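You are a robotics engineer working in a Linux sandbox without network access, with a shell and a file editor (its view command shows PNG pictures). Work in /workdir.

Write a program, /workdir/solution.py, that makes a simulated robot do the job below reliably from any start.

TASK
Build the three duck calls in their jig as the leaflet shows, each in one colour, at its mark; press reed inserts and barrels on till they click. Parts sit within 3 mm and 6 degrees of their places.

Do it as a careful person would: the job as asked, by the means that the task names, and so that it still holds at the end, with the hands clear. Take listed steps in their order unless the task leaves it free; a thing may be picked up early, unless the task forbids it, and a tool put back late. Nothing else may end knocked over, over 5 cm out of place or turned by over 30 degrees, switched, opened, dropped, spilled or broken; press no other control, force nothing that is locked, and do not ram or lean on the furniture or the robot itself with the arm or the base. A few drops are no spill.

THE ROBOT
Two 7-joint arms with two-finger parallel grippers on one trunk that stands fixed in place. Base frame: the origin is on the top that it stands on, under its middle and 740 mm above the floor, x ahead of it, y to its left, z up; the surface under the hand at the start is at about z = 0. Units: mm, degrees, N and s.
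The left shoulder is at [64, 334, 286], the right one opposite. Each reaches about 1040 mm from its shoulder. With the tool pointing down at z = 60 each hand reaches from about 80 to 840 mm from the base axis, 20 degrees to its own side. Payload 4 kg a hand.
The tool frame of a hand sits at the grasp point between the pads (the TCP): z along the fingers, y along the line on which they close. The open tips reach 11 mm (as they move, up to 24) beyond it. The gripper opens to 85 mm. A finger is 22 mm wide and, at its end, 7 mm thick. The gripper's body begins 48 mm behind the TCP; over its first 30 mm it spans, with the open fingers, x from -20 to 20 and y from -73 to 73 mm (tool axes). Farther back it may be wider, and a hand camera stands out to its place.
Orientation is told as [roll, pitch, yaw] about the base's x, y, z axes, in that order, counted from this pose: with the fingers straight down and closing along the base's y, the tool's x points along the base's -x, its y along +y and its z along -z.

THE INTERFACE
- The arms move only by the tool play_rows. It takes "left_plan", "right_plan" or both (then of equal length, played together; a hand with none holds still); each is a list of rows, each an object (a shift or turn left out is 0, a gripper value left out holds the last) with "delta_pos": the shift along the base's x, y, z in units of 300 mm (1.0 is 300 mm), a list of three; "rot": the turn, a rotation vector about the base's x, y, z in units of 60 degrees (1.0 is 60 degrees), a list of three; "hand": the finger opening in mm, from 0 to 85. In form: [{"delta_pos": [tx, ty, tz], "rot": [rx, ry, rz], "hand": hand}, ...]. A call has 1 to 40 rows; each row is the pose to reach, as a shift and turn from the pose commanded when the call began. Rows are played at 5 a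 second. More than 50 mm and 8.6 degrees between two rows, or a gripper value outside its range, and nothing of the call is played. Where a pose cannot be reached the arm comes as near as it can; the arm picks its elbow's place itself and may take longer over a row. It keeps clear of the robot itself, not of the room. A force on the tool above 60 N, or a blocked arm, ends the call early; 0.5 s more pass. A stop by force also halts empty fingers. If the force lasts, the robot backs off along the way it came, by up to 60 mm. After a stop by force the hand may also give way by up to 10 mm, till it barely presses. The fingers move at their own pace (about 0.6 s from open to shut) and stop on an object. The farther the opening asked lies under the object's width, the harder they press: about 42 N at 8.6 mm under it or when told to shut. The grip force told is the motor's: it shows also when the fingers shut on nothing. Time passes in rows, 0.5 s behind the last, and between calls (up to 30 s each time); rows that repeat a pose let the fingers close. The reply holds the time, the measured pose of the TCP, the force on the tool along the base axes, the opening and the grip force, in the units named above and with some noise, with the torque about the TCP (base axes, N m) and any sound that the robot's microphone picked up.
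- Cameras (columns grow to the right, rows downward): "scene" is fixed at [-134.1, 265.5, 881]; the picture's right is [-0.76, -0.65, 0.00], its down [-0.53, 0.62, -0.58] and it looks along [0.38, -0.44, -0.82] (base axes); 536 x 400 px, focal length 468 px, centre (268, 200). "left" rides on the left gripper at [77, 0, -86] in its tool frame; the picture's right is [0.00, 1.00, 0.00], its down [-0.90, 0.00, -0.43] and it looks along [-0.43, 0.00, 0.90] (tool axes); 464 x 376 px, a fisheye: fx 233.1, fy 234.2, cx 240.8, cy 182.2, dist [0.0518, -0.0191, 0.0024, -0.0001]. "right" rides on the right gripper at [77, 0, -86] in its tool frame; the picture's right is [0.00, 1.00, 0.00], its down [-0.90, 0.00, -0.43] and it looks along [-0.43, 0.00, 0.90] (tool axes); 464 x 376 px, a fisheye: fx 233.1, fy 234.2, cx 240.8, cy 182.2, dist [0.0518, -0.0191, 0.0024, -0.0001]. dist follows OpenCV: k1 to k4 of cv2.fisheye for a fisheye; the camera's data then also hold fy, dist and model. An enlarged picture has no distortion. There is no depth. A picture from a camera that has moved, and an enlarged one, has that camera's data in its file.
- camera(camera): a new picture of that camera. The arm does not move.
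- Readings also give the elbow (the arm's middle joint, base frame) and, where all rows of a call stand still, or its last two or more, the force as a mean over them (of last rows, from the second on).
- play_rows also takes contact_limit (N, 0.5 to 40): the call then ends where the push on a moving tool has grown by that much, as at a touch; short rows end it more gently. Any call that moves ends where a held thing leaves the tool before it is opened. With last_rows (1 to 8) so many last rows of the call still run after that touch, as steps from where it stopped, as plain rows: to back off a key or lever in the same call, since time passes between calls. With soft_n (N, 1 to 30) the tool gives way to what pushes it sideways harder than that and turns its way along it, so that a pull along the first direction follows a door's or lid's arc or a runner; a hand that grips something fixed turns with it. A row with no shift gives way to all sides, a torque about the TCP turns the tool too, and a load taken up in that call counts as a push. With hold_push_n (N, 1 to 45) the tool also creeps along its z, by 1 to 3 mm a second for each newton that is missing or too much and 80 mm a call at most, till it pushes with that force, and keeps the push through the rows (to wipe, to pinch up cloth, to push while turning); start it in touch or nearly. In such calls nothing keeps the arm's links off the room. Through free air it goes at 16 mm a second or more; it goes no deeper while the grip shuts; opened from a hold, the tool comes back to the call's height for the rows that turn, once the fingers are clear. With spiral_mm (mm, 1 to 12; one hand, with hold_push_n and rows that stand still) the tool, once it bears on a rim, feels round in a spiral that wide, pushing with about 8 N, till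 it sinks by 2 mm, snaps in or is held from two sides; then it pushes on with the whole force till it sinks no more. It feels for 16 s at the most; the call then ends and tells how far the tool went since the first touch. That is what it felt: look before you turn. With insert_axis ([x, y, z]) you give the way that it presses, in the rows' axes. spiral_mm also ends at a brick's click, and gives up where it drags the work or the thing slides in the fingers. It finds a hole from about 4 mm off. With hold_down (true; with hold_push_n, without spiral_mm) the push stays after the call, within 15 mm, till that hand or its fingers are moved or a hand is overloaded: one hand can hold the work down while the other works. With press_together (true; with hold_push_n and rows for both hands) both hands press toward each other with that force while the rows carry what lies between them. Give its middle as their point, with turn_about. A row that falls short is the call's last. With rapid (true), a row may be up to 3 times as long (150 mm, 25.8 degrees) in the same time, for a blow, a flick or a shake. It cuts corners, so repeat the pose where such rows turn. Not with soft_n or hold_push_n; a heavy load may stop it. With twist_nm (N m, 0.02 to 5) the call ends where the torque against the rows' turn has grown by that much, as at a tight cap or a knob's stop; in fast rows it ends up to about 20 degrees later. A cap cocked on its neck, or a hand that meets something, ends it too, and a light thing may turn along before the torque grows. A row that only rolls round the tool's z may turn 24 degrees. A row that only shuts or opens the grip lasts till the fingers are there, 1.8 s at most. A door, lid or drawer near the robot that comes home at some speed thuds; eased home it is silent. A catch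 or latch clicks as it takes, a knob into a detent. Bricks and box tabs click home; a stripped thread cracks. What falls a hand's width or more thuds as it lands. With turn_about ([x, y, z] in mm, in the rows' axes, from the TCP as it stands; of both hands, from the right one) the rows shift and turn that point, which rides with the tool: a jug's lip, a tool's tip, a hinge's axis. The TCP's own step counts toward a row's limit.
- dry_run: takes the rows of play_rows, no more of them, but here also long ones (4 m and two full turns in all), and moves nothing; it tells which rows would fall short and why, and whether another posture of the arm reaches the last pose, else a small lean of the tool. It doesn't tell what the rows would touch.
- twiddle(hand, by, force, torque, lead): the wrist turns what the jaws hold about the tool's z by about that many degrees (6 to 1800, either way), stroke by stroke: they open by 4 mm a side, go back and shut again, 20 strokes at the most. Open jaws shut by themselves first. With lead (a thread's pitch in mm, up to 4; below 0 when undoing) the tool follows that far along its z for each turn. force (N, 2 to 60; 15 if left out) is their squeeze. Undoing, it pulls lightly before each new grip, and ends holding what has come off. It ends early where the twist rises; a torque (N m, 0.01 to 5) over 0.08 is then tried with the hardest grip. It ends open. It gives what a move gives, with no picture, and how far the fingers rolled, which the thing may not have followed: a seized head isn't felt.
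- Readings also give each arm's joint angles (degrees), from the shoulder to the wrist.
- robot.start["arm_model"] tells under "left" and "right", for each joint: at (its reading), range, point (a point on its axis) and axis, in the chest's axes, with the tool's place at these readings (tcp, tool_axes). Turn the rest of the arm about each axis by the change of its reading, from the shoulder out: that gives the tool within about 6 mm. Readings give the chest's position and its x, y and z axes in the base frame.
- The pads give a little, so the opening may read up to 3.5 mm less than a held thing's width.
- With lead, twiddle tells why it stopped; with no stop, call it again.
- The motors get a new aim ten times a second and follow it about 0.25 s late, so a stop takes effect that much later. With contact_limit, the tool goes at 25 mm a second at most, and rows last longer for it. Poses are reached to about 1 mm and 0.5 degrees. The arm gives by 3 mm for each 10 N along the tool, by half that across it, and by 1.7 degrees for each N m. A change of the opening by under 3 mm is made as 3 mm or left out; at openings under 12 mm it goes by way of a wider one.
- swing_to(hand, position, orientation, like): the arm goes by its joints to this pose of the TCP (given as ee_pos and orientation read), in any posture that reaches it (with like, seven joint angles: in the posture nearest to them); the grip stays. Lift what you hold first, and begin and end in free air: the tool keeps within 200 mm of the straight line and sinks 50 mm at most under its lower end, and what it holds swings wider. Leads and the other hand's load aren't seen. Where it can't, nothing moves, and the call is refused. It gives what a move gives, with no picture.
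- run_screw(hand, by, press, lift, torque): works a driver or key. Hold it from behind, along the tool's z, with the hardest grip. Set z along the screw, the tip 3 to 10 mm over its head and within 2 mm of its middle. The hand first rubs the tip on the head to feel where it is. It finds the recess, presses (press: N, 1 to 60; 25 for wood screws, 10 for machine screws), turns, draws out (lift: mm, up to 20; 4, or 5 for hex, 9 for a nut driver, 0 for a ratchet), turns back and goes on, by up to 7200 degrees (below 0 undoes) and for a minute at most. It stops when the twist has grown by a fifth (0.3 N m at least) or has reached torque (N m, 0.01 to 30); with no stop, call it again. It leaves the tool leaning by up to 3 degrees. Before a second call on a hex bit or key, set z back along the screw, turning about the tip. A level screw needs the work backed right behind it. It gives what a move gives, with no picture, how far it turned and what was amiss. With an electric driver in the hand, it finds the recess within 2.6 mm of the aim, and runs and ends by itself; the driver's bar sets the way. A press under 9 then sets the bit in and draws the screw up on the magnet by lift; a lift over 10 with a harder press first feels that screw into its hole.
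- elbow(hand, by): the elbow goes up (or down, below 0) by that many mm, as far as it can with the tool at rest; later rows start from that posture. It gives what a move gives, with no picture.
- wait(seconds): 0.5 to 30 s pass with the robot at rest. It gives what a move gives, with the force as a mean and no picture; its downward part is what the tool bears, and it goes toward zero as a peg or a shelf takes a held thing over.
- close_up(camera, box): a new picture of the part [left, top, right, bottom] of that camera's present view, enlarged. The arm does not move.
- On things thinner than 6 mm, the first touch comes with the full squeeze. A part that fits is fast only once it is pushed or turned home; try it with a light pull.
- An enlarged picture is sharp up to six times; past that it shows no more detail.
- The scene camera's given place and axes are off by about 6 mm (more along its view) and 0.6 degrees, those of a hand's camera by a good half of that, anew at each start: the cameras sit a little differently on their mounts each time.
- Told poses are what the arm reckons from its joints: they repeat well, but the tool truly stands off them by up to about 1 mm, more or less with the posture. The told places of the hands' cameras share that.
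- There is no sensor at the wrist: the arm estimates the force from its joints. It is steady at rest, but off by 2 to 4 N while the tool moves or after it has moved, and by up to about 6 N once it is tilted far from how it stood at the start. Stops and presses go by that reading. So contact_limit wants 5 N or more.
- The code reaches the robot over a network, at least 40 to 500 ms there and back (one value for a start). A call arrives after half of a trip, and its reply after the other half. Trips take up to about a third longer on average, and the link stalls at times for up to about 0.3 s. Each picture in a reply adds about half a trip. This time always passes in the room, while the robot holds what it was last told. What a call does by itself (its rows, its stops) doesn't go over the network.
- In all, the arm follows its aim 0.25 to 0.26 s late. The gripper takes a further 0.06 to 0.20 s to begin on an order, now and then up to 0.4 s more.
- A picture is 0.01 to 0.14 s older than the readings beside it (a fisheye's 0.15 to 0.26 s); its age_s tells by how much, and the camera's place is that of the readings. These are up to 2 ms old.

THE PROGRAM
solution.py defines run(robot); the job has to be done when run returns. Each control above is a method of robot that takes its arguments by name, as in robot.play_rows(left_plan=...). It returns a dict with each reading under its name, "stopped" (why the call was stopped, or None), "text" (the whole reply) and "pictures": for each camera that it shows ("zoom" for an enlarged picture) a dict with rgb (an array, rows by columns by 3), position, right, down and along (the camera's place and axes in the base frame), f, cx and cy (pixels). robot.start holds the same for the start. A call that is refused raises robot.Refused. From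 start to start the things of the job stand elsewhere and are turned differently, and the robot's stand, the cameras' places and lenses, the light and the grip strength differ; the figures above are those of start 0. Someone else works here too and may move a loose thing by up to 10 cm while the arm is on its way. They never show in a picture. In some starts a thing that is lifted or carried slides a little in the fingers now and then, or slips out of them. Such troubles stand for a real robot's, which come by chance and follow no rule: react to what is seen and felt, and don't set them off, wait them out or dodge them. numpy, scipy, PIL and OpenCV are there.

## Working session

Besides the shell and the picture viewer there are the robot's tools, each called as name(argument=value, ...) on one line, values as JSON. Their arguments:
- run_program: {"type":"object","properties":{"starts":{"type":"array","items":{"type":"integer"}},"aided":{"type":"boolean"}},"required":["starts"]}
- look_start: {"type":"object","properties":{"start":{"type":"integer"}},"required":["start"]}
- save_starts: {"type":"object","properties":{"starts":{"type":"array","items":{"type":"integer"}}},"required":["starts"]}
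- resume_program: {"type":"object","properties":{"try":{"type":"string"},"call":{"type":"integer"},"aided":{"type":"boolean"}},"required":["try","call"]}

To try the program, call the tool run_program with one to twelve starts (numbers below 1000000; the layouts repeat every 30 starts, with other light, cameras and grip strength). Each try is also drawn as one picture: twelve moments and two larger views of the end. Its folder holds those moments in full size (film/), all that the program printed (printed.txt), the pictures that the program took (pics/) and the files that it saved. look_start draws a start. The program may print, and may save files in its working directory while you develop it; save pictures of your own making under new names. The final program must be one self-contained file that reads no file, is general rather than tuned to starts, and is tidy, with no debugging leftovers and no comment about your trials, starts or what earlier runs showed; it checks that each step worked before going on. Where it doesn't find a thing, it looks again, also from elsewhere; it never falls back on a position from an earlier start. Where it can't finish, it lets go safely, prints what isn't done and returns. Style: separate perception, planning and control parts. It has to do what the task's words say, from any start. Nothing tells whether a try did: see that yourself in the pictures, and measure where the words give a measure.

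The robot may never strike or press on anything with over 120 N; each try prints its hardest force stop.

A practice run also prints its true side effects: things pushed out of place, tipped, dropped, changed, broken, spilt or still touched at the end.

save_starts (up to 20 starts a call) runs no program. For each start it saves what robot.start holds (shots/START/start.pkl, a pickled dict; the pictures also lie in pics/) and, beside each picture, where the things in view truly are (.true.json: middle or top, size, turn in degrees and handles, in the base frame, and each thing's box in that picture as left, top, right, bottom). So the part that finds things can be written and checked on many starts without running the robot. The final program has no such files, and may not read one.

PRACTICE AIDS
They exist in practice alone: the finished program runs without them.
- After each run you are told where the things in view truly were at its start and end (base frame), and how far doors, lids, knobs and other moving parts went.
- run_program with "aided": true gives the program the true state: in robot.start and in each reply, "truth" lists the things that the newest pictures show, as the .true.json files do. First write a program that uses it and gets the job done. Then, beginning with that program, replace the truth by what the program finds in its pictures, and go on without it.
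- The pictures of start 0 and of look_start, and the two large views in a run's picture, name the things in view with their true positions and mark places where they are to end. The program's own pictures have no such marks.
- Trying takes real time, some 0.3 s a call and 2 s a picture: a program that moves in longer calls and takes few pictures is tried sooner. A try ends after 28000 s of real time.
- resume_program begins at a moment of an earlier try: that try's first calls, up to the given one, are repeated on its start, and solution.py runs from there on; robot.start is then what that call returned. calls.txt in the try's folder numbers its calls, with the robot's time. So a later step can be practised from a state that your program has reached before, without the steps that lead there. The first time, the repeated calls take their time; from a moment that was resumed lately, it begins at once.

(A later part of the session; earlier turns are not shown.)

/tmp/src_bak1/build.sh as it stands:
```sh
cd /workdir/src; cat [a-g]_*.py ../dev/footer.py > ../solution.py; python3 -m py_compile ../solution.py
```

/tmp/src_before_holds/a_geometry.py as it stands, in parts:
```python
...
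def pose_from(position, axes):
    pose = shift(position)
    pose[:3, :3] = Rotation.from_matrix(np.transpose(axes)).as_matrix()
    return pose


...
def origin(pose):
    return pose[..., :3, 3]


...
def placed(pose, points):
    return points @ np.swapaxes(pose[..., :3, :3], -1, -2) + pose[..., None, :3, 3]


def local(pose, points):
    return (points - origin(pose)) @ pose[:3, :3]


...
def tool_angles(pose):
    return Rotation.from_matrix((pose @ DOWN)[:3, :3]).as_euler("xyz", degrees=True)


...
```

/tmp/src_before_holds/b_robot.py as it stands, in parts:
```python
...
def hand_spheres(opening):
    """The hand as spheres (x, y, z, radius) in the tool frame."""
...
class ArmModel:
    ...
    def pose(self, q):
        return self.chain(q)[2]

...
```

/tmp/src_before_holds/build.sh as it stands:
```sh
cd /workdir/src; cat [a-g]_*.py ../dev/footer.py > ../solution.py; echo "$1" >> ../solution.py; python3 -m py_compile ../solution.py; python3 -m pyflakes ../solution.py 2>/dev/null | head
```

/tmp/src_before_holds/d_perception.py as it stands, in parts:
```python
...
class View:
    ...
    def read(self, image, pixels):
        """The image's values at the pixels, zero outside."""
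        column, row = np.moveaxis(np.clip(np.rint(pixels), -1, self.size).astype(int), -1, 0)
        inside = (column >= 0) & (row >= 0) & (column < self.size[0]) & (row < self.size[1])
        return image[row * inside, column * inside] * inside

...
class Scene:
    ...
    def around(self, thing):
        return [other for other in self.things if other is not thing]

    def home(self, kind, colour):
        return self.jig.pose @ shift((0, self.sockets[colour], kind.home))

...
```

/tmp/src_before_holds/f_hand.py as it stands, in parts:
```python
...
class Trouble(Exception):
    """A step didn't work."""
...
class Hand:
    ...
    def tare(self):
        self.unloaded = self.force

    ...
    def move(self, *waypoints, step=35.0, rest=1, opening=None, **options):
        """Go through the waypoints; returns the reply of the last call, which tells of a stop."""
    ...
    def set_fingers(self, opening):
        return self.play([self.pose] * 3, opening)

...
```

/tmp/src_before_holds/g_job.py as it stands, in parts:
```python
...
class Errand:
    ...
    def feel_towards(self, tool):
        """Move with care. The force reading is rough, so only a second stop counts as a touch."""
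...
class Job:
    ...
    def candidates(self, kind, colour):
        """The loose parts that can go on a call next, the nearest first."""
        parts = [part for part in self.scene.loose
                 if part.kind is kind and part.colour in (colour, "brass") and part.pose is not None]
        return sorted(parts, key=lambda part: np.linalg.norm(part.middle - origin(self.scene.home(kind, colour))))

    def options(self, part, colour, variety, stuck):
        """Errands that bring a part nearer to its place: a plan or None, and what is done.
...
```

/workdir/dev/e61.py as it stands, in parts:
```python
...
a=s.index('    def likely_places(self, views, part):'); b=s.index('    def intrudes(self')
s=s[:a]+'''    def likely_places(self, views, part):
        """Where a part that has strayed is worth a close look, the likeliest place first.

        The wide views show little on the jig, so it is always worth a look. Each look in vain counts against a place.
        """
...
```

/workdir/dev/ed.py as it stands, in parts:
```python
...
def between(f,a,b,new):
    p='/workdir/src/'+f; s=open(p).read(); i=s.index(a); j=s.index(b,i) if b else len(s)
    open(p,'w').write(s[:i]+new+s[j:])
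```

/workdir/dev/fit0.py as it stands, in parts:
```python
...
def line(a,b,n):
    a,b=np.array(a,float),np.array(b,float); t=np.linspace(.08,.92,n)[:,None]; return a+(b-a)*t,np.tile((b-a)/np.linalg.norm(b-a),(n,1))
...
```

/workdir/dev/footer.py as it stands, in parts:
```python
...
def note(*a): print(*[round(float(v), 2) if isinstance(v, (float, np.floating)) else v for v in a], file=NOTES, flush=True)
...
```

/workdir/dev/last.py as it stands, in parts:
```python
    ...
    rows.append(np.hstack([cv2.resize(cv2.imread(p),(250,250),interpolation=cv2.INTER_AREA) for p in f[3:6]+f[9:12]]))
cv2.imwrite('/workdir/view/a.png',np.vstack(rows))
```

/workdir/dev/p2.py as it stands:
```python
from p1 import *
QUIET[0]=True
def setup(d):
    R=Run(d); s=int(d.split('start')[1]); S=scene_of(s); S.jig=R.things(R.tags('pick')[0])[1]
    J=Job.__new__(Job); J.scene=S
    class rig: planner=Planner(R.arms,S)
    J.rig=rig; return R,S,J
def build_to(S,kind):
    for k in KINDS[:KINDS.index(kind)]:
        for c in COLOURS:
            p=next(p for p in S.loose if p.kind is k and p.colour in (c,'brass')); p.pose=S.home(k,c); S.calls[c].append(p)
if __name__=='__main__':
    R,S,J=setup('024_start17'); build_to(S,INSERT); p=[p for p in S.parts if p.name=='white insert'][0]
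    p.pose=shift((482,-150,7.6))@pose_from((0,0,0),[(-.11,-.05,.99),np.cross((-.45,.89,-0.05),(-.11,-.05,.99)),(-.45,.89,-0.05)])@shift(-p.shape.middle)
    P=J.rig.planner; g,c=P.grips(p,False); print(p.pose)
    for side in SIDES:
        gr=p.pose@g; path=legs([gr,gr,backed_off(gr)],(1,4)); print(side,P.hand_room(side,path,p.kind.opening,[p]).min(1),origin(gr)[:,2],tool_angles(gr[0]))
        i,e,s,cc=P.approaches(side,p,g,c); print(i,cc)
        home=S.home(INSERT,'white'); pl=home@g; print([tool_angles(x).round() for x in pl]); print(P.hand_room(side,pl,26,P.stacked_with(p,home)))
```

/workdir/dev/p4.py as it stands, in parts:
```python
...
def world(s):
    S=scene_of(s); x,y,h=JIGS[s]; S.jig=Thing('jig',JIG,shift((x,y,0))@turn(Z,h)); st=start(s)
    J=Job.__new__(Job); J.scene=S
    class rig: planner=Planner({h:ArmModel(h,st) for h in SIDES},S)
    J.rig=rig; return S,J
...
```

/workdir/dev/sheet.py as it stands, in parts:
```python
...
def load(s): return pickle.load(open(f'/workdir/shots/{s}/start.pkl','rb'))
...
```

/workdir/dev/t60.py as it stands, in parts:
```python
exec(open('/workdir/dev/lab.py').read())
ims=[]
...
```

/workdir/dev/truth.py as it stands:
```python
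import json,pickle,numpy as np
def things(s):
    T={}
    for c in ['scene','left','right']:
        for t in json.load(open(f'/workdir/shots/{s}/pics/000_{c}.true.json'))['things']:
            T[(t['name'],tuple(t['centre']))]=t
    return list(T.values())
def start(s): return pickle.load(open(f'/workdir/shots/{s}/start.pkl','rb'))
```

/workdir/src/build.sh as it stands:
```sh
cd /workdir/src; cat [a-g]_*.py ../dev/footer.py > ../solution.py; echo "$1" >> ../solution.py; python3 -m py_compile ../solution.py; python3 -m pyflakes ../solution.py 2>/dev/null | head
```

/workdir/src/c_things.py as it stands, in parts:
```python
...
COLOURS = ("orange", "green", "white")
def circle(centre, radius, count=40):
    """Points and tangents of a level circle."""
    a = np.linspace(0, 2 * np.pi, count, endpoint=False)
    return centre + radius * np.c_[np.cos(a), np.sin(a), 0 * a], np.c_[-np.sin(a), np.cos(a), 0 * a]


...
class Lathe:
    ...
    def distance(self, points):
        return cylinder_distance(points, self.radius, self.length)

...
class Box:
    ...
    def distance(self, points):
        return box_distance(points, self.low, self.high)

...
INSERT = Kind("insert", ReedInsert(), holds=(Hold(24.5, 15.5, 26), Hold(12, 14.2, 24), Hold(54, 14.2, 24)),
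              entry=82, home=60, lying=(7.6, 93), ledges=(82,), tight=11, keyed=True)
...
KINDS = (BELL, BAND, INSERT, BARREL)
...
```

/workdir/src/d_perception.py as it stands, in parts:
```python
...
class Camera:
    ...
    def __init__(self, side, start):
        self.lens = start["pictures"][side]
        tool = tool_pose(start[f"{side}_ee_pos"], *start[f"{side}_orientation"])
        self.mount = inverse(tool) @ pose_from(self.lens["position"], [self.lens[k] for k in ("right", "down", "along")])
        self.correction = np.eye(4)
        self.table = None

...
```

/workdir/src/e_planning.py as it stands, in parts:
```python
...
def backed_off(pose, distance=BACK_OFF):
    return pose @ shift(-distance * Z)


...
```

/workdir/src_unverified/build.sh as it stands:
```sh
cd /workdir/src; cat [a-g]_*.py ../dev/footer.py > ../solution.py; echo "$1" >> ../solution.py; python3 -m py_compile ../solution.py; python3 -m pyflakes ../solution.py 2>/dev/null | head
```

```bash
cd /workdir; python3 dev/final.py > /dev/null; cat > dev/t61.py <<'EOF'
exec(open('/workdir/dev/lab.py').read())
st,out=pickle.load(open('/workdir/runs/051_start0/side.pkl','rb'))
ims=[]
for k,(L,op,Rp,p) in enumerate(out[:2]):
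    cam=pose_from(p['position'],[p[k] for k in ('right','down','along')])
    # resample on the plane x=0 of the tool
    s=8 if k==0 else 5; W=760
    ys=(np.arange(W)-W/2)/s; zs=np.arange(W)/s+(30-W/s)
    Yg,Zg=np.meshgrid(ys,zs); P=placed(L,np.stack([0*Yg,Yg,Zg],-1).reshape(-1,3)); c=local(cam,P)
    u=(p['cx']+p['f']*c[:,0]/c[:,2]).reshape(W,W).astype(np.float32); v=(p['cy']+p['f']*c[:,1]/c[:,2]).reshape(W,W).astype(np.float32)
    im=cv2.remap(p['rgb'][:,:,::-1].copy(),u,v,cv2.INTER_CUBIC); im=(255*(im/255.)**0.6).astype(np.uint8)
    print(op,local(L,origin(cam)[None]))
    for x,y,z,r in hand_spheres(op):
        if x==0 and y>=0: cv2.circle(im,(int(W/2+y*s),int((z-zs[0])*s)),int(r*s),(255,0,255),1,cv2.LINE_AA)
    for y in range(-70,71,10): cv2.line(im,(int(W/2+y*s),W-12),(int(W/2+y*s),W),(0,255,255),1)
    for z in range(-100,31,10): cv2.line(im,(0,int((z-zs[0])*s)),(12,int((z-zs[0])*s)),(0,255,255),1); cv2.putText(im,str(z),(14,int((z-zs[0])*s)+4),0,.4,(0,255,255))
    ims.append(im)
cv2.imwrite('/workdir/view/a.png',np.hstack(ims))
EOF
python3 dev/t61.py
```

```text
40.8 [[185.9   -0.18  13.4 ]]
40.8 [[185.9   -0.18  13.4 ]]
```

View /workdir/view/a.png

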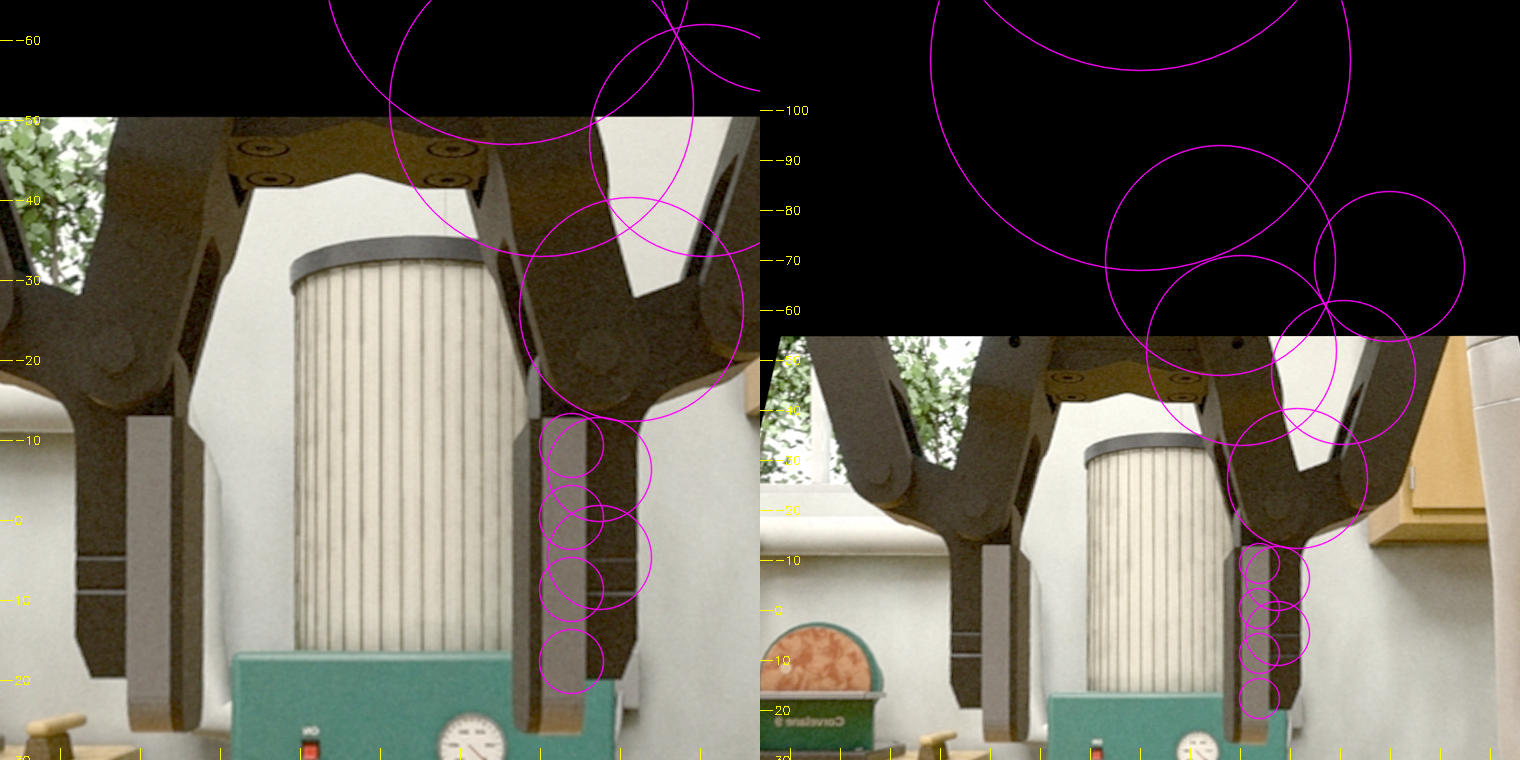

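```bash
cd /workdir; cat dev/p4.py; echo ------; cat dev/p6.py; echo ------; cat dev/ed.py; ls dev; grep -n "hand_spheres" src/*.py
```

```text
from p2 import *
JIGS={int(k):v for k,v in json.load(open('/workdir/dev/jigs.json')).items()}; JIGS[8]=[358,-65,0]; JIGS[0]=[358,-115,0]; JIGS[1]=[309,-165,0]; JIGS[12]=[358,-115,0]
def world(s):
    S=scene_of(s); x,y,h=JIGS[s]; S.jig=Thing('jig',JIG,shift((x,y,0))@turn(Z,h)); st=start(s)
    J=Job.__new__(Job); J.scene=S
    class rig: planner=Planner({h:ArmModel(h,st) for h in SIDES},S)
    J.rig=rig; return S,J
def chain(J,p,c):
    s=''
    for _ in range(8):
        plan,dl=next((o for o in J.options(p,c,0,False) if o[0]),(None,None))
        if plan is None: return s+f' **FAIL {p.name}{p.middle.round()}{heading(axis_of(p.pose)):.0f}**'
        s+=f"{'' if dl is Errand.put_on else dl.__name__[:3]}{plan.side[0].upper()}{plan.cost:.0f}"; p.pose=plan.goal
        if dl in (Errand.put_on,Errand.press_home): return s
        s+='>'
    return s+'**LOOP**'
if __name__=='__main__':
  mode=sys.argv[1]; rng=np.random.default_rng(int(sys.argv[2]))
  for s in map(int,sys.argv[3:]):
    if s not in JIGS: continue
    S,J=world(s); out=[]; t0=time.time()
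    for k in KINDS:
        for c in COLOURS:
            P=J.candidates(k,c)
            if not P: out.append('none'); continue
            p=P[0]
            if mode!='plain' and not (mode=='move' and k is INSERT):
              for _ in range(500):
                if mode=='move': a=rng.uniform(0,360); pose=shift(rng.uniform(50,100)*np.array([np.cos(a),np.sin(a),0]))@p.pose
                else:
                    m=p.middle*(1,1,0); m=m+rng.uniform()*(origin(S.home(k,c))*(1,1,0)-m)+rng.normal(size=3)*(60,60,0)
                    pose=shift(m)@turn(Z,rng.uniform(0,360))@stances(k,True)[0]@turn(Z,rng.uniform(0,360))
                H=placed(pose,k.shape.hull); gap=min(t.distance(H).min() for t in S.around(p))
                if gap>(8 if mode=='move' else 0) and min(np.hypot(H[:,0]-60,abs(H[:,1])-335).min(),np.hypot(H[:,0],H[:,1]).min())>(58 if mode=='move' else 48): p.pose=pose; break
            out.append(chain(J,p,c)); p.pose=S.home(k,c); S.calls[c].append(p)
    print(s,*out,f'{time.time()-t0:.0f}s',flush=True)
------
"""p6.py SEED KIND STARTS: first errand for parts that lie on the jig between the calls"""
from p4 import *
rng=np.random.default_rng(int(sys.argv[1])); kind={k.name:k for k in KINDS}[sys.argv[2]]
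for s in map(int,sys.argv[3:]):
    if s not in JIGS: continue
    S,J=world(s); out=[]
    for k in KINDS[:KINDS.index(kind)]:
        for c in COLOURS:
            P=J.candidates(k,c)
            if P: P[0].pose=S.home(k,c); S.calls[c].append(P[0])
    if not J.candidates(kind,'green') or not J.candidates(kind,'orange'): continue
    p=J.candidates(kind,'orange')[0]; p.pose=S.home(kind,'orange'); S.calls['orange'].append(p)
    p=J.candidates(kind,'green')[0]
    for n in range(4):
        while True:
            m=np.array([rng.uniform(-45,30),rng.uniform(-125,125),22]); a=rng.uniform(0,360)
            pose=S.jig.pose@shift(m)@turn(Z,a)@stances(kind,True)[0]
            H=placed(pose,kind.shape.hull)
            if min(t.distance(np.vstack([H,placed(pose,kind.shape.core)])).min() for t in S.around(p) if t.kind)>1: break
        p.pose=pose; plan,act=next((o for o in J.options(p,'green',0,False) if o[0]),(None,None))
        out.append(f"({m[0]:.0f},{m[1]:.0f},{a:.0f}) "+('NONE' if plan is None else f'{act.__name__[:3]}{plan.hold.floor:.0f}'))
    print(s,*out,flush=True)
------
def sub(f,*pairs):
    p='/workdir/src/'+f; s=open(p).read()
    for a,b in pairs:
        assert a in s,a
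        s=s.replace(a,b)
    open(p,'w').write(s)
def between(f,a,b,new):
    p='/workdir/src/'+f; s=open(p).read(); i=s.index(a); j=s.index(b,i) if b else len(s)
    open(p,'w').write(s[:i]+new+s[j:])
base.py
clean_038.py
clean_048.py
clean_049.py
collect.py
cover.py
ctl.py
e1.py
e60.py
e61.py
e62.py
e63.py
e_ins.py
ed.py
exp.sh
feat.py
final.py
fit0.py
footer.py
h1.py
h2.py
held.py
jig0.py
jig4.pkl
jigfit.py
jigfit2.py
jigs.json
kin0.py
lab.py
last.py
lastpics.py
maps.py
mkresume.py
mont.py
p1.py
p2.py
p3.py
p4.py
p5.py
p6.py
plantest.py
prof.py
res.py
sheet.py
summ.py
t1.py
t10.py
t11.py
t12.py
t13.py
t14.py
t15.py
t16.py
t17.py
t18.py
t19.py
t2.py
t20.py
t21.py
t22.py
t23.py
t24.py
t25.py
t26.py
t27.py
t28.py
t29.py
t3.py
t30.py
t31.py
t4.py
t40.py
t41.py
t42.py
t43.py
t44.py
t45.py
t46.py
t47.py
t48.py
t49.py
t5.py
t50.py
t51.py
t52.py
t53.py
t54.py
t55.py
t56.py
t6.py
t60.py
t61.py
t7.py
t8.py
t9.py
tri.py
truth.py
x1.py
x_ends.py
zs.py
src/b_robot.py:25:def hand_spheres(opening):
src/e_planning.py:94:        hand = hand_spheres(opening)
src/g_job.py:61:            spheres = hand_spheres(hand.opening)
```

```bash
cd /workdir; cp -r src src_049
cd dev; (OMP_NUM_THREADS=1 python3 p4.py plain 0 $(seq 0 14) > /tmp/old_a.txt 2>&1 & OMP_NUM_THREADS=1 python3 p4.py plain 0 $(seq 15 29) > /tmp/old_b.txt 2>&1; wait); cat /tmp/old_a.txt /tmp/old_b.txt
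```

```text
0 L0 L0 R2 L1 R3 R3 L4 L4 L2 layL7>R4 R12 L2 16s
1 R1 R2 L0 R2 L5 R3 R4 R6 R5 layR11>L2 L3 strL0>layR3>R3 41s
2 R0 L0 L0 R2 R2 L5 L4 L4 L2 R2 layR2>R2 R3 21s
3 L0 L3 R0 L1 L2 L3 R5 R4 R5 L2 L9 L2 10s
4 R0 R2 L0 R2 L2 L4 L4 L4 L2 R1 layL4>R2 L1 21s
5 R0 R0 R0 R1 L2 L2 R4 L4 L2 L3 layR5>R2 R6 17s
6 R2 L0 R0 L3 L2 R2 R6 L10 L8 L5 layR9>L3 R4 14s
7 R2 L6 R4 R2 R1 R1 L6 L6 L4 L5 layL4>R5 layL5>R2 33s
8 R4 L1 R0 R1 L1 L2 R4 R4 L5 R2 layL3>L1 L2 11s
9 L0 R0 R4 R2 L5 L4 R4 R4 R5 layR1>L1 R5 layR1>R2 25s
10 R2 L1 layL11>L0 R3 L3 L2 L6 L6 L4 L2 layL9>R3 L9 19s
11 L0 L0 R2 R1 R1 R3 L4 L4 R3 L7 R7 R3 9s
12 R0 R0 L1 L2 L2 R3 L4 L4 L2 layL1>L2 R12 layL4>R3 26s
13 R0 R0 L0 R1 L4 R11 L4 R4 R4 R9 L6 R6 7s
14 R0 R0 R1 R1 R1 L1 L4 L4 L2 L4 layR3>R3 R9 13s
15 L0 R0 R4 R1 L1 L3 L4 L4 L2 R2 R13 R7 9s
16 L2 R0 R2 R3 L3 L2 L7 L6 L5 L4 R9 R3 10s
17 L2 L4 L0 R2 R2 R1 R5 L4 L2 L2 layL4>R2 R4 19s
18 R2 R0 R0 L2 L1 L4 L4 L4 L2 strL-4>L6 R15 layL4>R4 16s
19 R0 L0 L1 L2 L2 R4 L4 L4 L2 R2 R3 layR2>L1 19s
20 R0 L0 L1 R1 L3 L4 L4 L4 L2 R11 layL10>L2 R8 14s
21 L1 R1 R2 R2 L1 L2 L4 L4 L2 L4 layR10>R2 R6 13s
22 R0 R0 L2 R1 R3 L4 L4 L4 L2 layR8>L2 layL5>L5 R2 24s
23 R0 R0 R4 R2 L3 L2 R5 R6 L5 L3 R5 R5 9s
24 R0 L0 R3 R3 L2 layL11>L3 R4 R5 R6 L4 L6 layR10>R3 28s
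25 R1 L0 L0 R1 L1 L2 R4 R5 R6 R4 R7 layL6>L2 13s
26 L2 R0 R1 R2 L2 L3 R5 R5 L10 layL2>L2 layR7>R3 strL-3>layR7>R3 44s
27 L1 L0 R2 R2 L2 L3 R5 R6 L5 R2 layL2>L5 L3 17s
28 R0 R0 L1 L2 L1 L2 R4 R4 R4 R4 L5 L1 9s
29 R0 R2 R2 R2 R1 R3 L4 L4 L2 layR12>R2 layL3>L3 R3 15s
```

```bash
cd /workdir/dev; python3 - <<'EOF'
from ed import *
between('b_robot.py','    finger = [(x, half + 3.5','    return np.vstack([finger, finger','''    pad = [(x, half + 3.5, tip - back, 4) for x in (-7, 0, 7) for back in (4, 13, 22, 31)]
    bracket = [(x, half + 8, tip - 10.5, 4.6) for x in (-3, 3)] + [(0, half + 7, tip - back, 6.5) for back in (17, 28)]
    knuckle, knee = np.array([(0, half + 11, tip - 48, 14), (0, half + 21, tip - 51, 10)])
    crank = np.array([0, 47 + 0.07 * opening, -58 - 0.26 * opening, 15])
    finger = np.vstack([pad, bracket, knuckle, knee, (knee + crank) / 2, crank, (0, half / 2 + 10, -52, 19)])
''')
EOF
(OMP_NUM_THREADS=1 python3 p4.py plain 0 $(seq 0 14) > /tmp/new_a.txt 2>&1 & OMP_NUM_THREADS=1 python3 p4.py plain 0 $(seq 15 29) > /tmp/new_b.txt 2>&1; wait); cat /tmp/new_a.txt /tmp/new_b.txt
```

```text
0 L0 L0 R2 L1 R3 R3 L6 L6 L2 layL7>R4 R12 L2 16s
1 R1 R2 L0 R2 L5 R3 L6 L8 R5 layR11>L2 L3 strL0>layR3>R3 42s
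2 R0 L0 L0 R2 R2 L5 R6 L8 L2 R2 layR2>R2 R3 21s
3 L0 L3 R0 L1 L2 L3 R6 R6 R5 L2 L9 L2 10s
4 R0 R2 L0 R2 L2 L4 R6 L6 L2 R1 layL4>R2 L1 21s
5 R0 R0 R0 R1 L2 L2 R6 R6 L2 L3 layR5>R2 R6 15s
6 R2 L0 R0 L3 L2 R2 R8 L11 L8 L5 layR9>L3 R4 15s
7 R2 L6 R4 R2 R1 R1 L7 L7 L4 L5 layL4>R5 layL5>R2 35s
8 R4 L1 R0 R1 L1 L2 R6 R7 L5 R2 layL3>L1 L2 13s
9 L0 R0 R4 R2 L5 L4 R6 R5 R5 layR1>L1 R5 layR1>R2 26s
10 R2 L1 layL11>L0 R3 L3 L2 L7 L6 L4 L2 layL9>R3 L9 24s
11 L0 L0 R2 R1 R1 R3 L6 R6 R3 L8 R7 R3 9s
12 R0 R0 L1 L2 L2 R3 L6 L5 L2 layL1>L2 layR5>R5 layL4>R3 31s
13 R0 R0 L0 R1 L4 R11 R6 L7 R4 R9 L6 R7 7s
14 R0 R0 R1 R1 R1 L1 R6 L7 L2 L4 layR3>R3 R9 19s
15 L0 R0 R4 R1 L1 L3 R6 R5 L2 R2 R13 R7 8s
16 L2 R0 R2 R3 L3 L2 L7 L6 L5 L4 R9 R3 11s
17 L2 L4 L0 R2 R2 R1 R6 L7 L2 L2 layL4>R2 R4 18s
18 R2 R0 R0 L2 L1 L4 L6 L6 L2 strL-4>L6 R15 layL4>R4 16s
19 R0 L0 L1 L2 L2 R4 R6 L6 L2 R2 R3 layR2>L1 20s
20 R0 L0 L1 R1 L3 L4 L6 L7 L2 R11 layL10>L2 R8 14s
21 L1 R1 R2 R2 L1 L2 R6 R7 L2 L4 layR10>R2 R6 14s
22 R0 R0 L2 R1 R3 L4 R6 R7 L2 layR8>L2 layL5>L5 R2 22s
23 R0 R0 R4 R2 L3 L2 R5 R6 L5 L3 layR7>R1 R5 14s
24 R0 L0 R3 R3 L2 L13 R6 R7 R6 L4 L6 layR10>R3 13s
25 R1 L0 L0 R1 L1 L2 R6 R7 R6 R4 R7 layL6>L2 16s
26 L2 R0 R1 R2 L2 L3 R7 R7 L10 layL2>L2 layR7>R3 strL-3>layR7>R3 62s
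27 L1 L0 R2 R2 L2 L3 R6 R6 L5 R2 layL2>R5 L3 17s
28 R0 R0 L1 L2 L1 L2 R6 R6 R4 R4 L5 L1 10s
29 R0 R2 R2 R2 R1 R3 L6 L6 L2 layR12>R2 layL3>L3 R3 15s
```

```bash
cd /workdir; diff -r src src_049; grep -h "^== .* insert" runs/048_*/notes.txt | awk '{print $2,$4,$6,$8,$9}' | tr -d '[' | awk '{printf "%s %s pitch %.0f/%.0f\n",$1,$3,$4,$5}' | sort | uniq -c; grep -h "^== .* insert" runs/048_start13[45]/notes.txt; cat > dev/t62.py <<'EOF'
from p4 import *
import lab
for s in map(int,sys.argv[1:]):
    S,J=world(s)
    for k in KINDS[:2]:
        for c in COLOURS:
            p=J.candidates(k,c)[0]; p.pose=S.home(k,c); S.calls[c].append(p)
    for c in COLOURS:
        p=J.candidates(INSERT,c)[0]; plan,act=next(o for o in J.options(p,c,0,False) if o[0])
        G=p.pose@plan.grip; sp=hand_spheres(plan.hold.opening); C=placed(G,sp[:,:3])
        near=min(((t.distance(C)-sp[:,3]).min(),t.name,sp[(t.distance(C)-sp[:,3]).argmin()]) for t in S.around(p))
        print(s,c,plan.side,round(plan.cost,1),tool_angles(plan.grip),plan.hold.opening,near)
        p.pose=S.home(INSERT,c); S.calls[c].append(p)
EOF
cd dev; OMP_NUM_THREADS=1 python3 t62.py 0 2 14 15
```

```text
diff -r src/b_robot.py src_049/b_robot.py
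28,30c28,30
<     pad = [(x, half + 3.5, tip - back, 4) for x in (-7, 0, 7) for back in (4, 13, 22, 31)]
<     bracket = [(x, half + 8, tip - 10.5, 4.6) for x in (-3, 3)] + [(0, half + 7, tip - back, 6.5) for back in (17, 28)]
<     knuckle, knee = np.array([(0, half + 11, tip - 48, 14), (0, half + 21, tip - 51, 10)])
---
>     finger = [(x, half + 3.5, tip - back, 4) for x in (-7, 0, 7) for back in (4, 13, 22, 31)]
>     finger += [(0, half + 7, tip - back, 6.5) for back in (17, 28)]
>     knuckle = np.array([0, half + 11, tip - 48, 14])
32c32
<     finger = np.vstack([pad, bracket, knuckle, knee, (knee + crank) / 2, crank, (0, half / 2 + 10, -52, 19)])
---
>     finger = np.vstack([finger, knuckle, (knuckle + crank) / 2, crank, (0, half / 2 + 10, -52, 19)])
      1 green put_on pitch 0/-15
      1 green put_on pitch 0/-30
     10 green put_on pitch 0/0
      1 orange put_on pitch -0/-15
      2 orange put_on pitch 0/-15
      9 orange put_on pitch 0/0
      2 white put_on pitch 0/-15
     10 white put_on pitch 0/0
== orange insert left 3.83 put_on [   0.      0.   -167.68] [   0.      0.   -179.75]
== green insert left 3.67 put_on [   0.      0.   -167.68] [   0.      0.   -179.75]
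== white insert left 1.81 put_on [ 0.    0.   12.32] [0.   0.   0.25]
== orange insert left 3.69 put_on [  0.    0.  173.8] [  0.     0.   179.98]
== green insert left 3.87 put_on [  0.    0.  173.8] [  0.     0.   179.98]
== white insert left 1.78 put_on [  0.    0.  173.8] [  0.     0.   179.98]
0 orange left 5.6 [  0. -15.   0.] 26 (np.float64(2.217803356104307), 'green insert', array([  0.  ,  34.  , -27.84,  10.  ]))
0 green left 5.5 [  0. -15.   0.] 26 (np.float64(2.217803356104307), 'white insert', array([  0.  ,  34.  , -27.84,  10.  ]))
0 white left 2.2 [  0.   0. 180.] 26 (np.float64(8.97226080029121), 'block', array([-7.  , 16.5 , 19.16,  4.  ]))
2 orange right 6.3 [  0. -30.   0.] 26 (np.float64(9.364330430969499), 'green insert', array([  0.  ,  34.  , -27.84,  10.  ]))
2 green left 8.2 [  0. -15.   0.] 26 (np.float64(1.7238179632003252), 'white insert', array([  0.  ,  34.  , -27.84,  10.  ]))
2 white left 1.8 [  0.   0. 180.] 26 (np.float64(8.97226080029121), 'block', array([-7.  , 16.5 , 19.16,  4.  ]))
14 orange right 5.7 [  0. -15.   0.] 26 (np.float64(2.240517418906915), 'green insert', array([  0.  ,  34.  , -27.84,  10.  ]))
14 green left 6.7 [  0.  15. 180.] 26 (np.float64(2.2405174189068866), 'white insert', array([  0.  , -34.  , -27.84,  10.  ]))
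14 white left 1.8 [0. 0. 0.] 26 (np.float64(8.97226080029121), 'block', array([-7.  , 16.5 , 19.16,  4.  ]))
15 orange right 5.8 [  0. -15.   0.] 26 (np.float64(1.785616691228448), 'green insert', array([  0.  ,  34.  , -27.84,  10.  ]))
15 green right 5.5 [  0. -15.   0.] 26 (np.float64(2.355820775596735), 'white insert', array([  0.  ,  34.  , -27.84,  10.  ]))
15 white left 1.8 [  0.   0. 180.] 26 (np.float64(8.97226080029121), 'block', array([-7.  , 16.5 , 19.16,  4.  ]))
```

```bash
cd /workdir/dev; python3 - <<'EOF'
from ed import *
between('b_robot.py','    pad = [(x, half + 3.5','    return np.vstack([finger, finger','''    pad = [(x, half + 3.5, tip - back, 4) for x in (-7, 0, 7) for back in (4, 13, 22, 31)]
    bracket = [(x, half + 8, tip - 10.5, 4.6) for x in (-3, 3)] + [(0, half + 7, tip - back, 6.5) for back in (17, 28)]
    knuckle = np.array([0, half + 11, tip - 48, 14])
    crank = np.array([0, 47 + 0.07 * opening, -58 - 0.26 * opening, 15])
    links = [(knuckle + crank) / 2, (0, half + 24, tip - 60, 9), (0, half / 2 + 10, -52, 19)]
    finger = np.vstack([pad, bracket, knuckle, crank, links])
''')
between('g_job.py','    def feel_towards','        hand.set_fingers(0)\n        note("grip"','''    def feel_towards(self, tool, tries=2):
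        """Move with care; returns whether the hand arrived. The force reading is rough, so one stop may be no touch."""
        for _ in range(tries):
            stopped = self.hand.move(tool, step=10, contact_limit=8)["stopped"]
            if not stopped or np.linalg.norm(origin(self.hand.pose - tool)) < 2:
                return True
            note("stopped short", origin(self.hand.pose - tool), self.hand.push)
        return False

    def reach_around(self, grasp):
        """Bring the fingers around the part. Where their backs catch on a neighbour, they go the last bit narrower."""
        self.hand.tare()
        if not all(self.feel_towards(backed_off(grasp, distance)) for distance in (45, 8)):
            return False
        arrived = self.feel_towards(grasp, tries=1)
        self.hand.set_fingers(self.plan.hold.width + 4)
        return arrived or self.feel_towards(grasp)

    def grasp(self):
        hand, part = self.hand, self.part
        grasp = part.pose @ self.plan.grip
        if not self.reach_around(grasp):
            raise Trouble(f"the fingers met something on the way to the {part.name}")
''')
EOF
sed -n '/def feel_towards/,/def carry/p' ../src/g_job.py; OMP_NUM_THREADS=1 python3 t62.py 0 2 14 15
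(OMP_NUM_THREADS=1 python3 p4.py plain 0 $(seq 0 14) > /tmp/new_a.txt 2>&1 & OMP_NUM_THREADS=1 python3 p4.py plain 0 $(seq 15 29) > /tmp/new_b.txt 2>&1; wait); paste -d'\n' <(cat /tmp/old_a.txt /tmp/old_b.txt | sed 's/ [0-9]*s$//') <(cat /tmp/new_a.txt /tmp/new_b.txt | sed 's/ [0-9]*s$//') | uniq -u
```

```text
    def feel_towards(self, tool, tries=2):
        """Move with care; returns whether the hand arrived. The force reading is rough, so one stop may be no touch."""
        for _ in range(tries):
            stopped = self.hand.move(tool, step=10, contact_limit=8)["stopped"]
            if not stopped or np.linalg.norm(origin(self.hand.pose - tool)) < 2:
                return True
            note("stopped short", origin(self.hand.pose - tool), self.hand.push)
        return False

    def reach_around(self, grasp):
        """Bring the fingers around the part. Where their backs catch on a neighbour, they go the last bit narrower."""
        self.hand.tare()
        if not all(self.feel_towards(backed_off(grasp, distance)) for distance in (45, 8)):
            return False
        arrived = self.feel_towards(grasp, tries=1)
        self.hand.set_fingers(self.plan.hold.width + 4)
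        return arrived or self.feel_towards(grasp)

    def grasp(self):
        hand, part = self.hand, self.part
        grasp = part.pose @ self.plan.grip
        if not self.reach_around(grasp):
            raise Trouble(f"the fingers met something on the way to the {part.name}")
        hand.set_fingers(0)
        note("grip", hand.opening, origin(hand.pose) - origin(grasp), hand.push)
        self.require_hold()
        part.pose = shift(-hand.pose[:3, 1] * local(hand.pose, part.middle)[1]) @ part.pose
        self.held, self.taken_at = inverse(hand.pose) @ part.pose, hand.pose

    def carry(self):
0 orange left 3.7 [  0.   0. 180.] 26 (np.float64(2.437739565989819), 'green insert', array([  0.  , -24.  , -24.84,  14.  ]))
0 green left 3.8 [  0.   0. 180.] 26 (np.float64(2.437739565989819), 'white insert', array([  0.  , -24.  , -24.84,  14.  ]))
0 white left 2.2 [  0.   0. 180.] 26 (np.float64(8.97226080029121), 'block', array([-7.  , 16.5 , 19.16,  4.  ]))
2 orange left 4.2 [  0.   0. 180.] 26 (np.float64(2.448289572323887), 'green insert', array([  0.  , -24.  , -24.84,  14.  ]))
2 green left 4.0 [  0.   0. 180.] 26 (np.float64(1.5519174462196759), 'white insert', array([  0.  , -24.  , -24.84,  14.  ]))
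2 white left 1.8 [  0.   0. 180.] 26 (np.float64(8.97226080029121), 'block', array([-7.  , 16.5 , 19.16,  4.  ]))
14 orange left 3.8 [0. 0. 0.] 26 (np.float64(2.324914649426656), 'green insert', array([  0.  ,  24.  , -24.84,  14.  ]))
14 green left 3.7 [0. 0. 0.] 26 (np.float64(2.324914649426656), 'white insert', array([  0.  ,  24.  , -24.84,  14.  ]))
14 white left 1.8 [0. 0. 0.] 26 (np.float64(8.97226080029121), 'block', array([-7.  , 16.5 , 19.16,  4.  ]))
15 orange left 4.0 [  0.   0. 180.] 26 (np.float64(1.5519174462196759), 'green insert', array([  0.  , -24.  , -24.84,  14.  ]))
15 green left 3.6 [  0.   0. 180.] 26 (np.float64(2.5291652201128407), 'white insert', array([  0.  , -24.  , -24.84,  14.  ]))
15 white left 1.8 [  0.   0. 180.] 26 (np.float64(8.97226080029121), 'block', array([-7.  , 16.5 , 19.16,  4.  ]))
11 L0 L0 R2 R1 R1 R3 L4 L4 R3 L7 R7 R3
11 L0 L0 R2 R1 R1 R3 L4 L4 R3 L8 R7 R3
13 R0 R0 L0 R1 L4 R11 L4 R4 R4 R9 L6 R6
13 R0 R0 L0 R1 L4 R11 L4 R4 R4 R9 L6 R7
15 L0 R0 R4 R1 L1 L3 L4 L4 L2 R2 R13 R7
15 L0 R0 R4 R1 L1 L3 L4 L4 L2 R2 R14 R7
18 R2 R0 R0 L2 L1 L4 L4 L4 L2 strL-4>L6 R15 layL4>R4
18 R2 R0 R0 L2 L1 L4 L4 L4 L2 strL-4>L6 R16 layL4>R4
23 R0 R0 R4 R2 L3 L2 R5 R6 L5 L3 R5 R5
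23 R0 R0 R4 R2 L3 L2 R5 R6 L5 L3 layR7>R1 R5
24 R0 L0 R3 R3 L2 layL11>L3 R4 R5 R6 L4 L6 layR10>R3
24 R0 L0 R3 R3 L2 L13 R4 R5 R6 L4 L6 layR10>R3
27 L1 L0 R2 R2 L2 L3 R5 R6 L5 R2 layL2>L5 L3
27 L1 L0 R2 R2 L2 L3 R5 R6 L5 R2 layL2>R5 L3
```

```bash
cd /workdir; sh src/build.sh
```

```text
(no output)
```

run_program(starts=[151,143,108,114,121,176])

```text
start 151: the program ran to its end; ended at 1581 s after 704 calls; force stops 0; side effects: none; picture: runs/052_start151/film.png
truly, at the start (base frame, mm): orange call bell middle [346.0, 249.0, 37.0], turned -67.0 degrees; brass band middle [369.0, -484.0, 7.0], turned 30.0 degrees; green call bell middle [93.0, 166.0, 37.0], turned 180.0 degrees; brass band middle [512.0, -337.0, 7.0], turned 89.0 degrees; white call bell middle [177.0, -120.0, 37.0], turned -1.0 degrees; brass band middle [285.0, -433.0, 7.0], turned 63.0 degrees; orange reed insert middle [312.0, 65.0, 39.0], turned -61.0 degrees; orange call barrel middle [61.0, -477.0, 16.0], turned 85.0 degrees; green reed insert middle [289.0, 108.0, 39.0], turned -61.0 degrees; green call barrel middle [415.0, -204.0, 16.0], turned 70.0 degrees; white reed insert middle [266.0, 150.0, 39.0], turned -61.0 degrees; white call barrel middle [367.0, -145.0, 16.0], turned -103.0 degrees; duck call set leaflet middle [577.0, -61.0, 133.0], turned -93.0 degrees; reed block middle [289.0, 108.0, 10.0], turned -61.0 degrees
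truly, at the end (base frame, mm): orange call bell middle [308.0, -79.0, 45.0], turned -66.0 degrees; brass band middle [309.0, -250.0, 63.0], turned 13.0 degrees; green call bell middle [308.0, -164.0, 45.0], turned -180.0 degrees; brass band middle [307.0, -79.0, 63.0], turned 89.0 degrees; white call bell middle [309.0, -250.0, 45.0], turned -1.0 degrees; brass band middle [308.0, -165.0, 63.0], turned 63.0 degrees; orange reed insert middle [308.0, -79.0, 95.0], turned -90.0 degrees; orange call barrel middle [309.0, -80.0, 105.0], turned 47.0 degrees; green reed insert middle [308.0, -164.0, 95.0], turned -90.0 degrees; green call barrel middle [308.0, -165.0, 105.0], turned -180.0 degrees; white reed insert middle [309.0, -250.0, 95.0], turned -90.0 degrees; white call barrel middle [308.0, -250.0, 105.0], turned -101.0 degrees

start 143: the program ran to its end; ended at 1465 s after 844 calls; force stops 0; side effects: none; picture: runs/052_start143/film.png
truly, at the start (base frame, mm): orange call bell middle [253.0, 27.0, 37.0], turned -54.0 degrees; brass band middle [258.0, 211.0, 7.0], turned 53.0 degrees; green call bell middle [108.0, 109.0, 37.0], turned 72.0 degrees; brass band middle [355.0, -300.0, 7.0], turned 147.0 degrees; white call bell middle [272.0, 405.0, 37.0], turned -160.0 degrees; brass band middle [207.0, -270.0, 7.0], turned -124.0 degrees; orange reed insert middle [388.0, 281.0, 39.0], turned -71.0 degrees; orange call barrel middle [459.0, -183.0, 16.0], turned 91.0 degrees; green reed insert middle [373.0, 327.0, 39.0], turned -71.0 degrees; green call barrel middle [427.0, 118.0, 16.0], turned -64.0 degrees; white reed insert middle [357.0, 372.0, 39.0], turned -71.0 degrees; white call barrel middle [343.0, -201.0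, 16.0], turned -28.0 degrees; reed block middle [373.0, 327.0, 10.0], turned -71.0 degrees; duck call set leaflet middle [645.0, 79.0, 133.0], turned -85.0 degrees
truly, at the end (base frame, mm): orange call bell middle [358.0, 170.0, 45.0], turned -55.0 degrees; brass band middle [358.0, 169.0, 63.0], turned 52.0 degrees; green call bell middle [358.0, 85.0, 45.0], turned 64.0 degrees; brass band middle [359.0, 0.0, 63.0], turned 147.0 degrees; white call bell middle [358.0, 0.0, 45.0], turned -161.0 degrees; orange reed insert middle [358.0, 170.0, 95.0], turned -89.0 degrees; orange call barrel middle [358.0, 170.0, 105.0], turned -120.0 degrees; green reed insert middle [358.0, 85.0, 95.0], turned -87.0 degrees; green call barrel middle [358.0, 85.0, 105.0], turned 171.0 degrees; white reed insert middle [358.0, 0.0, 95.0], turned -90.0 degrees; white call barrel middle [359.0, 0.0, 105.0], turned -60.0 degrees
green call: the right hand ended 0 mm short: stopped in row 3 (right hand): the held thing left the tool; the commanded pose is now the measured one
green call: the right hand ended 410 mm short: stopped in row 8 (right hand): the held thing left the tool; the commanded pose is now the measured one

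start 108: the program ran to its end; ended at 1373 s after 687 calls; force stops 0; side effects: none; picture: runs/052_start108/film.png
truly, at the start (base frame, mm): orange call bell middle [194.0, 334.0, 37.0], turned 123.0 degrees; brass band middle [259.0, -208.0, 7.0], turned -117.0 degrees; green call bell middle [450.0, -31.0, 37.0], turned 35.0 degrees; brass band middle [162.0, -352.0, 7.0], turned -115.0 degrees; white call bell middle [179.0, 146.0, 37.0], turned -156.0 degrees; brass band middle [97.0, -156.0, 7.0], turned 35.0 degrees; orange reed insert middle [467.0, 49.0, 39.0], turned -74.0 degrees; orange call barrel middle [343.0, -220.0, 16.0], turned 173.0 degrees; green reed insert middle [454.0, 95.0, 39.0], turned -74.0 degrees; green call barrel middle [355.0, -292.0, 16.0], turned 13.0 degrees; white reed insert middle [441.0, 141.0, 39.0], turned -74.0 degrees; white call barrel middle [377.0, -518.0, 16.0], turned 129.0 degrees; reed block middle [454.0, 95.0, 10.0], turned -74.0 degrees; duck call set leaflet middle [628.0, -65.0, 133.0], turned -90.0 degrees
truly, at the end (base frame, mm): orange call bell middle [359.0, 20.0, 45.0], turned 123.0 degrees; brass band middle [358.0, 19.0, 63.0], turned -116.0 degrees; green call bell middle [357.0, -65.0, 45.0], turned 36.0 degrees; brass band middle [358.0, -150.0, 63.0], turned -86.0 degrees; white call bell middle [358.0, -150.0, 45.0], turned -157.0 degrees; brass band middle [357.0, -65.0, 63.0], turned 36.0 degrees; orange reed insert middle [359.0, 20.0, 95.0], turned -90.0 degrees; orange call barrel middle [358.0, 20.0, 105.0], turned 76.0 degrees; green reed insert middle [357.0, -65.0, 95.0], turned -90.0 degrees; green call barrel middle [357.0, -65.0, 105.0], turned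 -166.0 degrees; white reed insert middle [358.0, -150.0, 95.0], turned -90.0 degrees; white call barrel middle [358.0, -150.0, 105.0], turned -71.0 degrees

start 114: the program ran to its end; ended at 2225 s after 1052 calls; force stops 0; side effects: none; picture: runs/052_start114/film.png
truly, at the start (base frame, mm): orange call bell middle [282.0, 1.0, 37.0], turned 149.0 degrees; brass band middle [-7.0, -254.0, 7.0], turned 131.0 degrees; green call bell middle [9.0, -104.0, 37.0], turned 175.0 degrees; brass band middle [284.0, -79.0, 7.0], turned -158.0 degrees; white call bell middle [99.0, 214.0, 37.0], turned 26.0 degrees; brass band middle [276.0, -169.0, 7.0], turned 73.0 degrees; orange reed insert middle [233.0, 137.0, 39.0], turned -64.0 degrees; orange call barrel middle [247.0, -381.0, 16.0], turned 54.0 degrees; green reed insert middle [211.0, 180.0, 39.0], turned -64.0 degrees; green call barrel middle [181.0, -253.0, 16.0], turned 52.0 degrees; white reed insert middle [190.0, 223.0, 39.0], turned -64.0 degrees; white call barrel middle [-69.0, -409.0, 16.0], turned 177.0 degrees; duck call set leaflet middle [452.0, -111.0, 133.0], turned -86.0 degrees; reed block middle [211.0, 180.0, 10.0], turned -64.0 degrees
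truly, at the end (base frame, mm): orange call bell middle [158.0, 70.0, 45.0], turned 143.0 degrees; brass band middle [158.0, -100.0, 63.0], turned 102.0 degrees; green call bell middle [158.0, -15.0, 45.0], turned 175.0 degrees; brass band middle [158.0, 69.0, 63.0], turned -127.0 degrees; white call bell middle [158.0, -99.0, 45.0], turned 102.0 degrees; brass band middle [158.0, -16.0, 63.0], turned 73.0 degrees; orange reed insert middle [158.0, 70.0, 95.0], turned -90.0 degrees; orange call barrel middle [158.0, 70.0, 105.0], turned 30.0 degrees; green reed insert middle [158.0, -15.0, 95.0], turned -90.0 degrees; green call barrel middle [158.0, -15.0, 105.0], turned 155.0 degrees; white reed insert middle [158.0, -99.0, 95.0], turned -90.0 degrees; white call barrel middle [159.0, -99.0, 105.0], turned -3.0 degrees
white call: the right hand ended 0 mm short: stopped in row 4 (right hand): the held thing left the tool; the commanded pose is now the measured one
green call: the left hand ended 239 mm short: stopped in row 7 (left hand): the held thing left the tool; the commanded pose is now the measured one
green call: the left hand ended 210 mm short: stopped in row 4 (left hand): the held thing left the tool; the commanded pose is now the measured one

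start 121: the program ran to its end; ended at 1651 s after 754 calls; force stops 0; side effects: none; picture: runs/052_start121/film.png
truly, at the start (base frame, mm): orange call bell middle [346.0, 249.0, 37.0], turned -67.0 degrees; brass band middle [369.0, -484.0, 7.0], turned 30.0 degrees; green call bell middle [93.0, 166.0, 37.0], turned 180.0 degrees; brass band middle [512.0, -337.0, 7.0], turned 89.0 degrees; white call bell middle [177.0, -120.0, 37.0], turned -1.0 degrees; brass band middle [285.0, -433.0, 7.0], turned 63.0 degrees; orange reed insert middle [312.0, 65.0, 39.0], turned -61.0 degrees; orange call barrel middle [61.0, -477.0, 16.0], turned 85.0 degrees; green reed insert middle [289.0, 108.0, 39.0], turned -61.0 degrees; green call barrel middle [415.0, -204.0, 16.0], turned 70.0 degrees; white reed insert middle [266.0, 150.0, 39.0], turned -61.0 degrees; white call barrel middle [367.0, -145.0, 16.0], turned -103.0 degrees; duck call set leaflet middle [577.0, -61.0, 133.0], turned -93.0 degrees; reed block middle [289.0, 108.0, 10.0], turned -61.0 degrees
truly, at the end (base frame, mm): orange call bell middle [309.0, -80.0, 45.0], turned -66.0 degrees; brass band middle [309.0, -250.0, 63.0], turned 13.0 degrees; green call bell middle [308.0, -166.0, 45.0], turned -180.0 degrees; brass band middle [309.0, -79.0, 63.0], turned 90.0 degrees; white call bell middle [309.0, -250.0, 45.0], turned -2.0 degrees; brass band middle [309.0, -166.0, 63.0], turned 63.0 degrees; orange reed insert middle [309.0, -80.0, 95.0], turned -89.0 degrees; green reed insert middle [308.0, -166.0, 95.0], turned -90.0 degrees; green call barrel middle [308.0, -166.0, 105.0], turned -179.0 degrees; white reed insert middle [309.0, -250.0, 95.0],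 turned -90.0 degrees; white call barrel middle [309.0, -250.0, 105.0], turned 105.0 degrees

start 176: the program ran to its end; ended at 1555 s after 753 calls; force stops 0; side effects: none; picture: runs/052_start176/film.png
truly, at the start (base frame, mm): orange call bell middle [550.0, 319.0, 37.0], turned 136.0 degrees; brass band middle [385.0, 186.0, 7.0], turned 39.0 degrees; green call bell middle [331.0, 38.0, 37.0], turned -122.0 degrees; brass band middle [66.0, -99.0, 7.0], turned -75.0 degrees; white call bell middle [173.0, 108.0, 37.0], turned 58.0 degrees; brass band middle [278.0, -194.0, 7.0], turned 48.0 degrees; orange reed insert middle [204.0, 264.0, 39.0], turned -112.0 degrees; orange call barrel middle [287.0, -278.0, 16.0], turned -156.0 degrees; green reed insert middle [221.0, 308.0, 39.0], turned -112.0 degrees; green call barrel middle [309.0, 153.0, 16.0], turned -97.0 degrees; white reed insert middle [239.0, 353.0, 39.0], turned -112.0 degrees; white call barrel middle [311.0, -48.0, 16.0], turned -94.0 degrees; duck call set leaflet middle [556.0, 19.0, 133.0], turned -89.0 degrees; reed block middle [221.0, 308.0, 10.0], turned -112.0 degrees
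truly, at the end (base frame, mm): orange call bell middle [258.0, 121.0, 45.0], turned 137.0 degrees; brass band middle [258.0, 121.0, 63.0], turned 42.0 degrees; green call bell middle [257.0, 35.0, 45.0], turned -123.0 degrees; brass band middle [258.0, -50.0, 63.0], turned -75.0 degrees; white call bell middle [258.0, -50.0, 45.0], turned 53.0 degrees; brass band middle [257.0, 35.0, 63.0], turned 46.0 degrees; orange reed insert middle [258.0, 121.0, 95.0], turned -90.0 degrees; orange call barrel middle [258.0, 121.0, 105.0], turned 41.0 degrees; green reed insert middle [257.0, 35.0, 95.0], turned -90.0 degrees; green call barrel middle [258.0, 35.0, 105.0], turned -168.0 degrees; white reed insert middle [258.0, -50.0, 95.0], turned -90.0 degrees; white call barrel middle [258.0, -50.0, 105.0], turned -75.0 degrees
```

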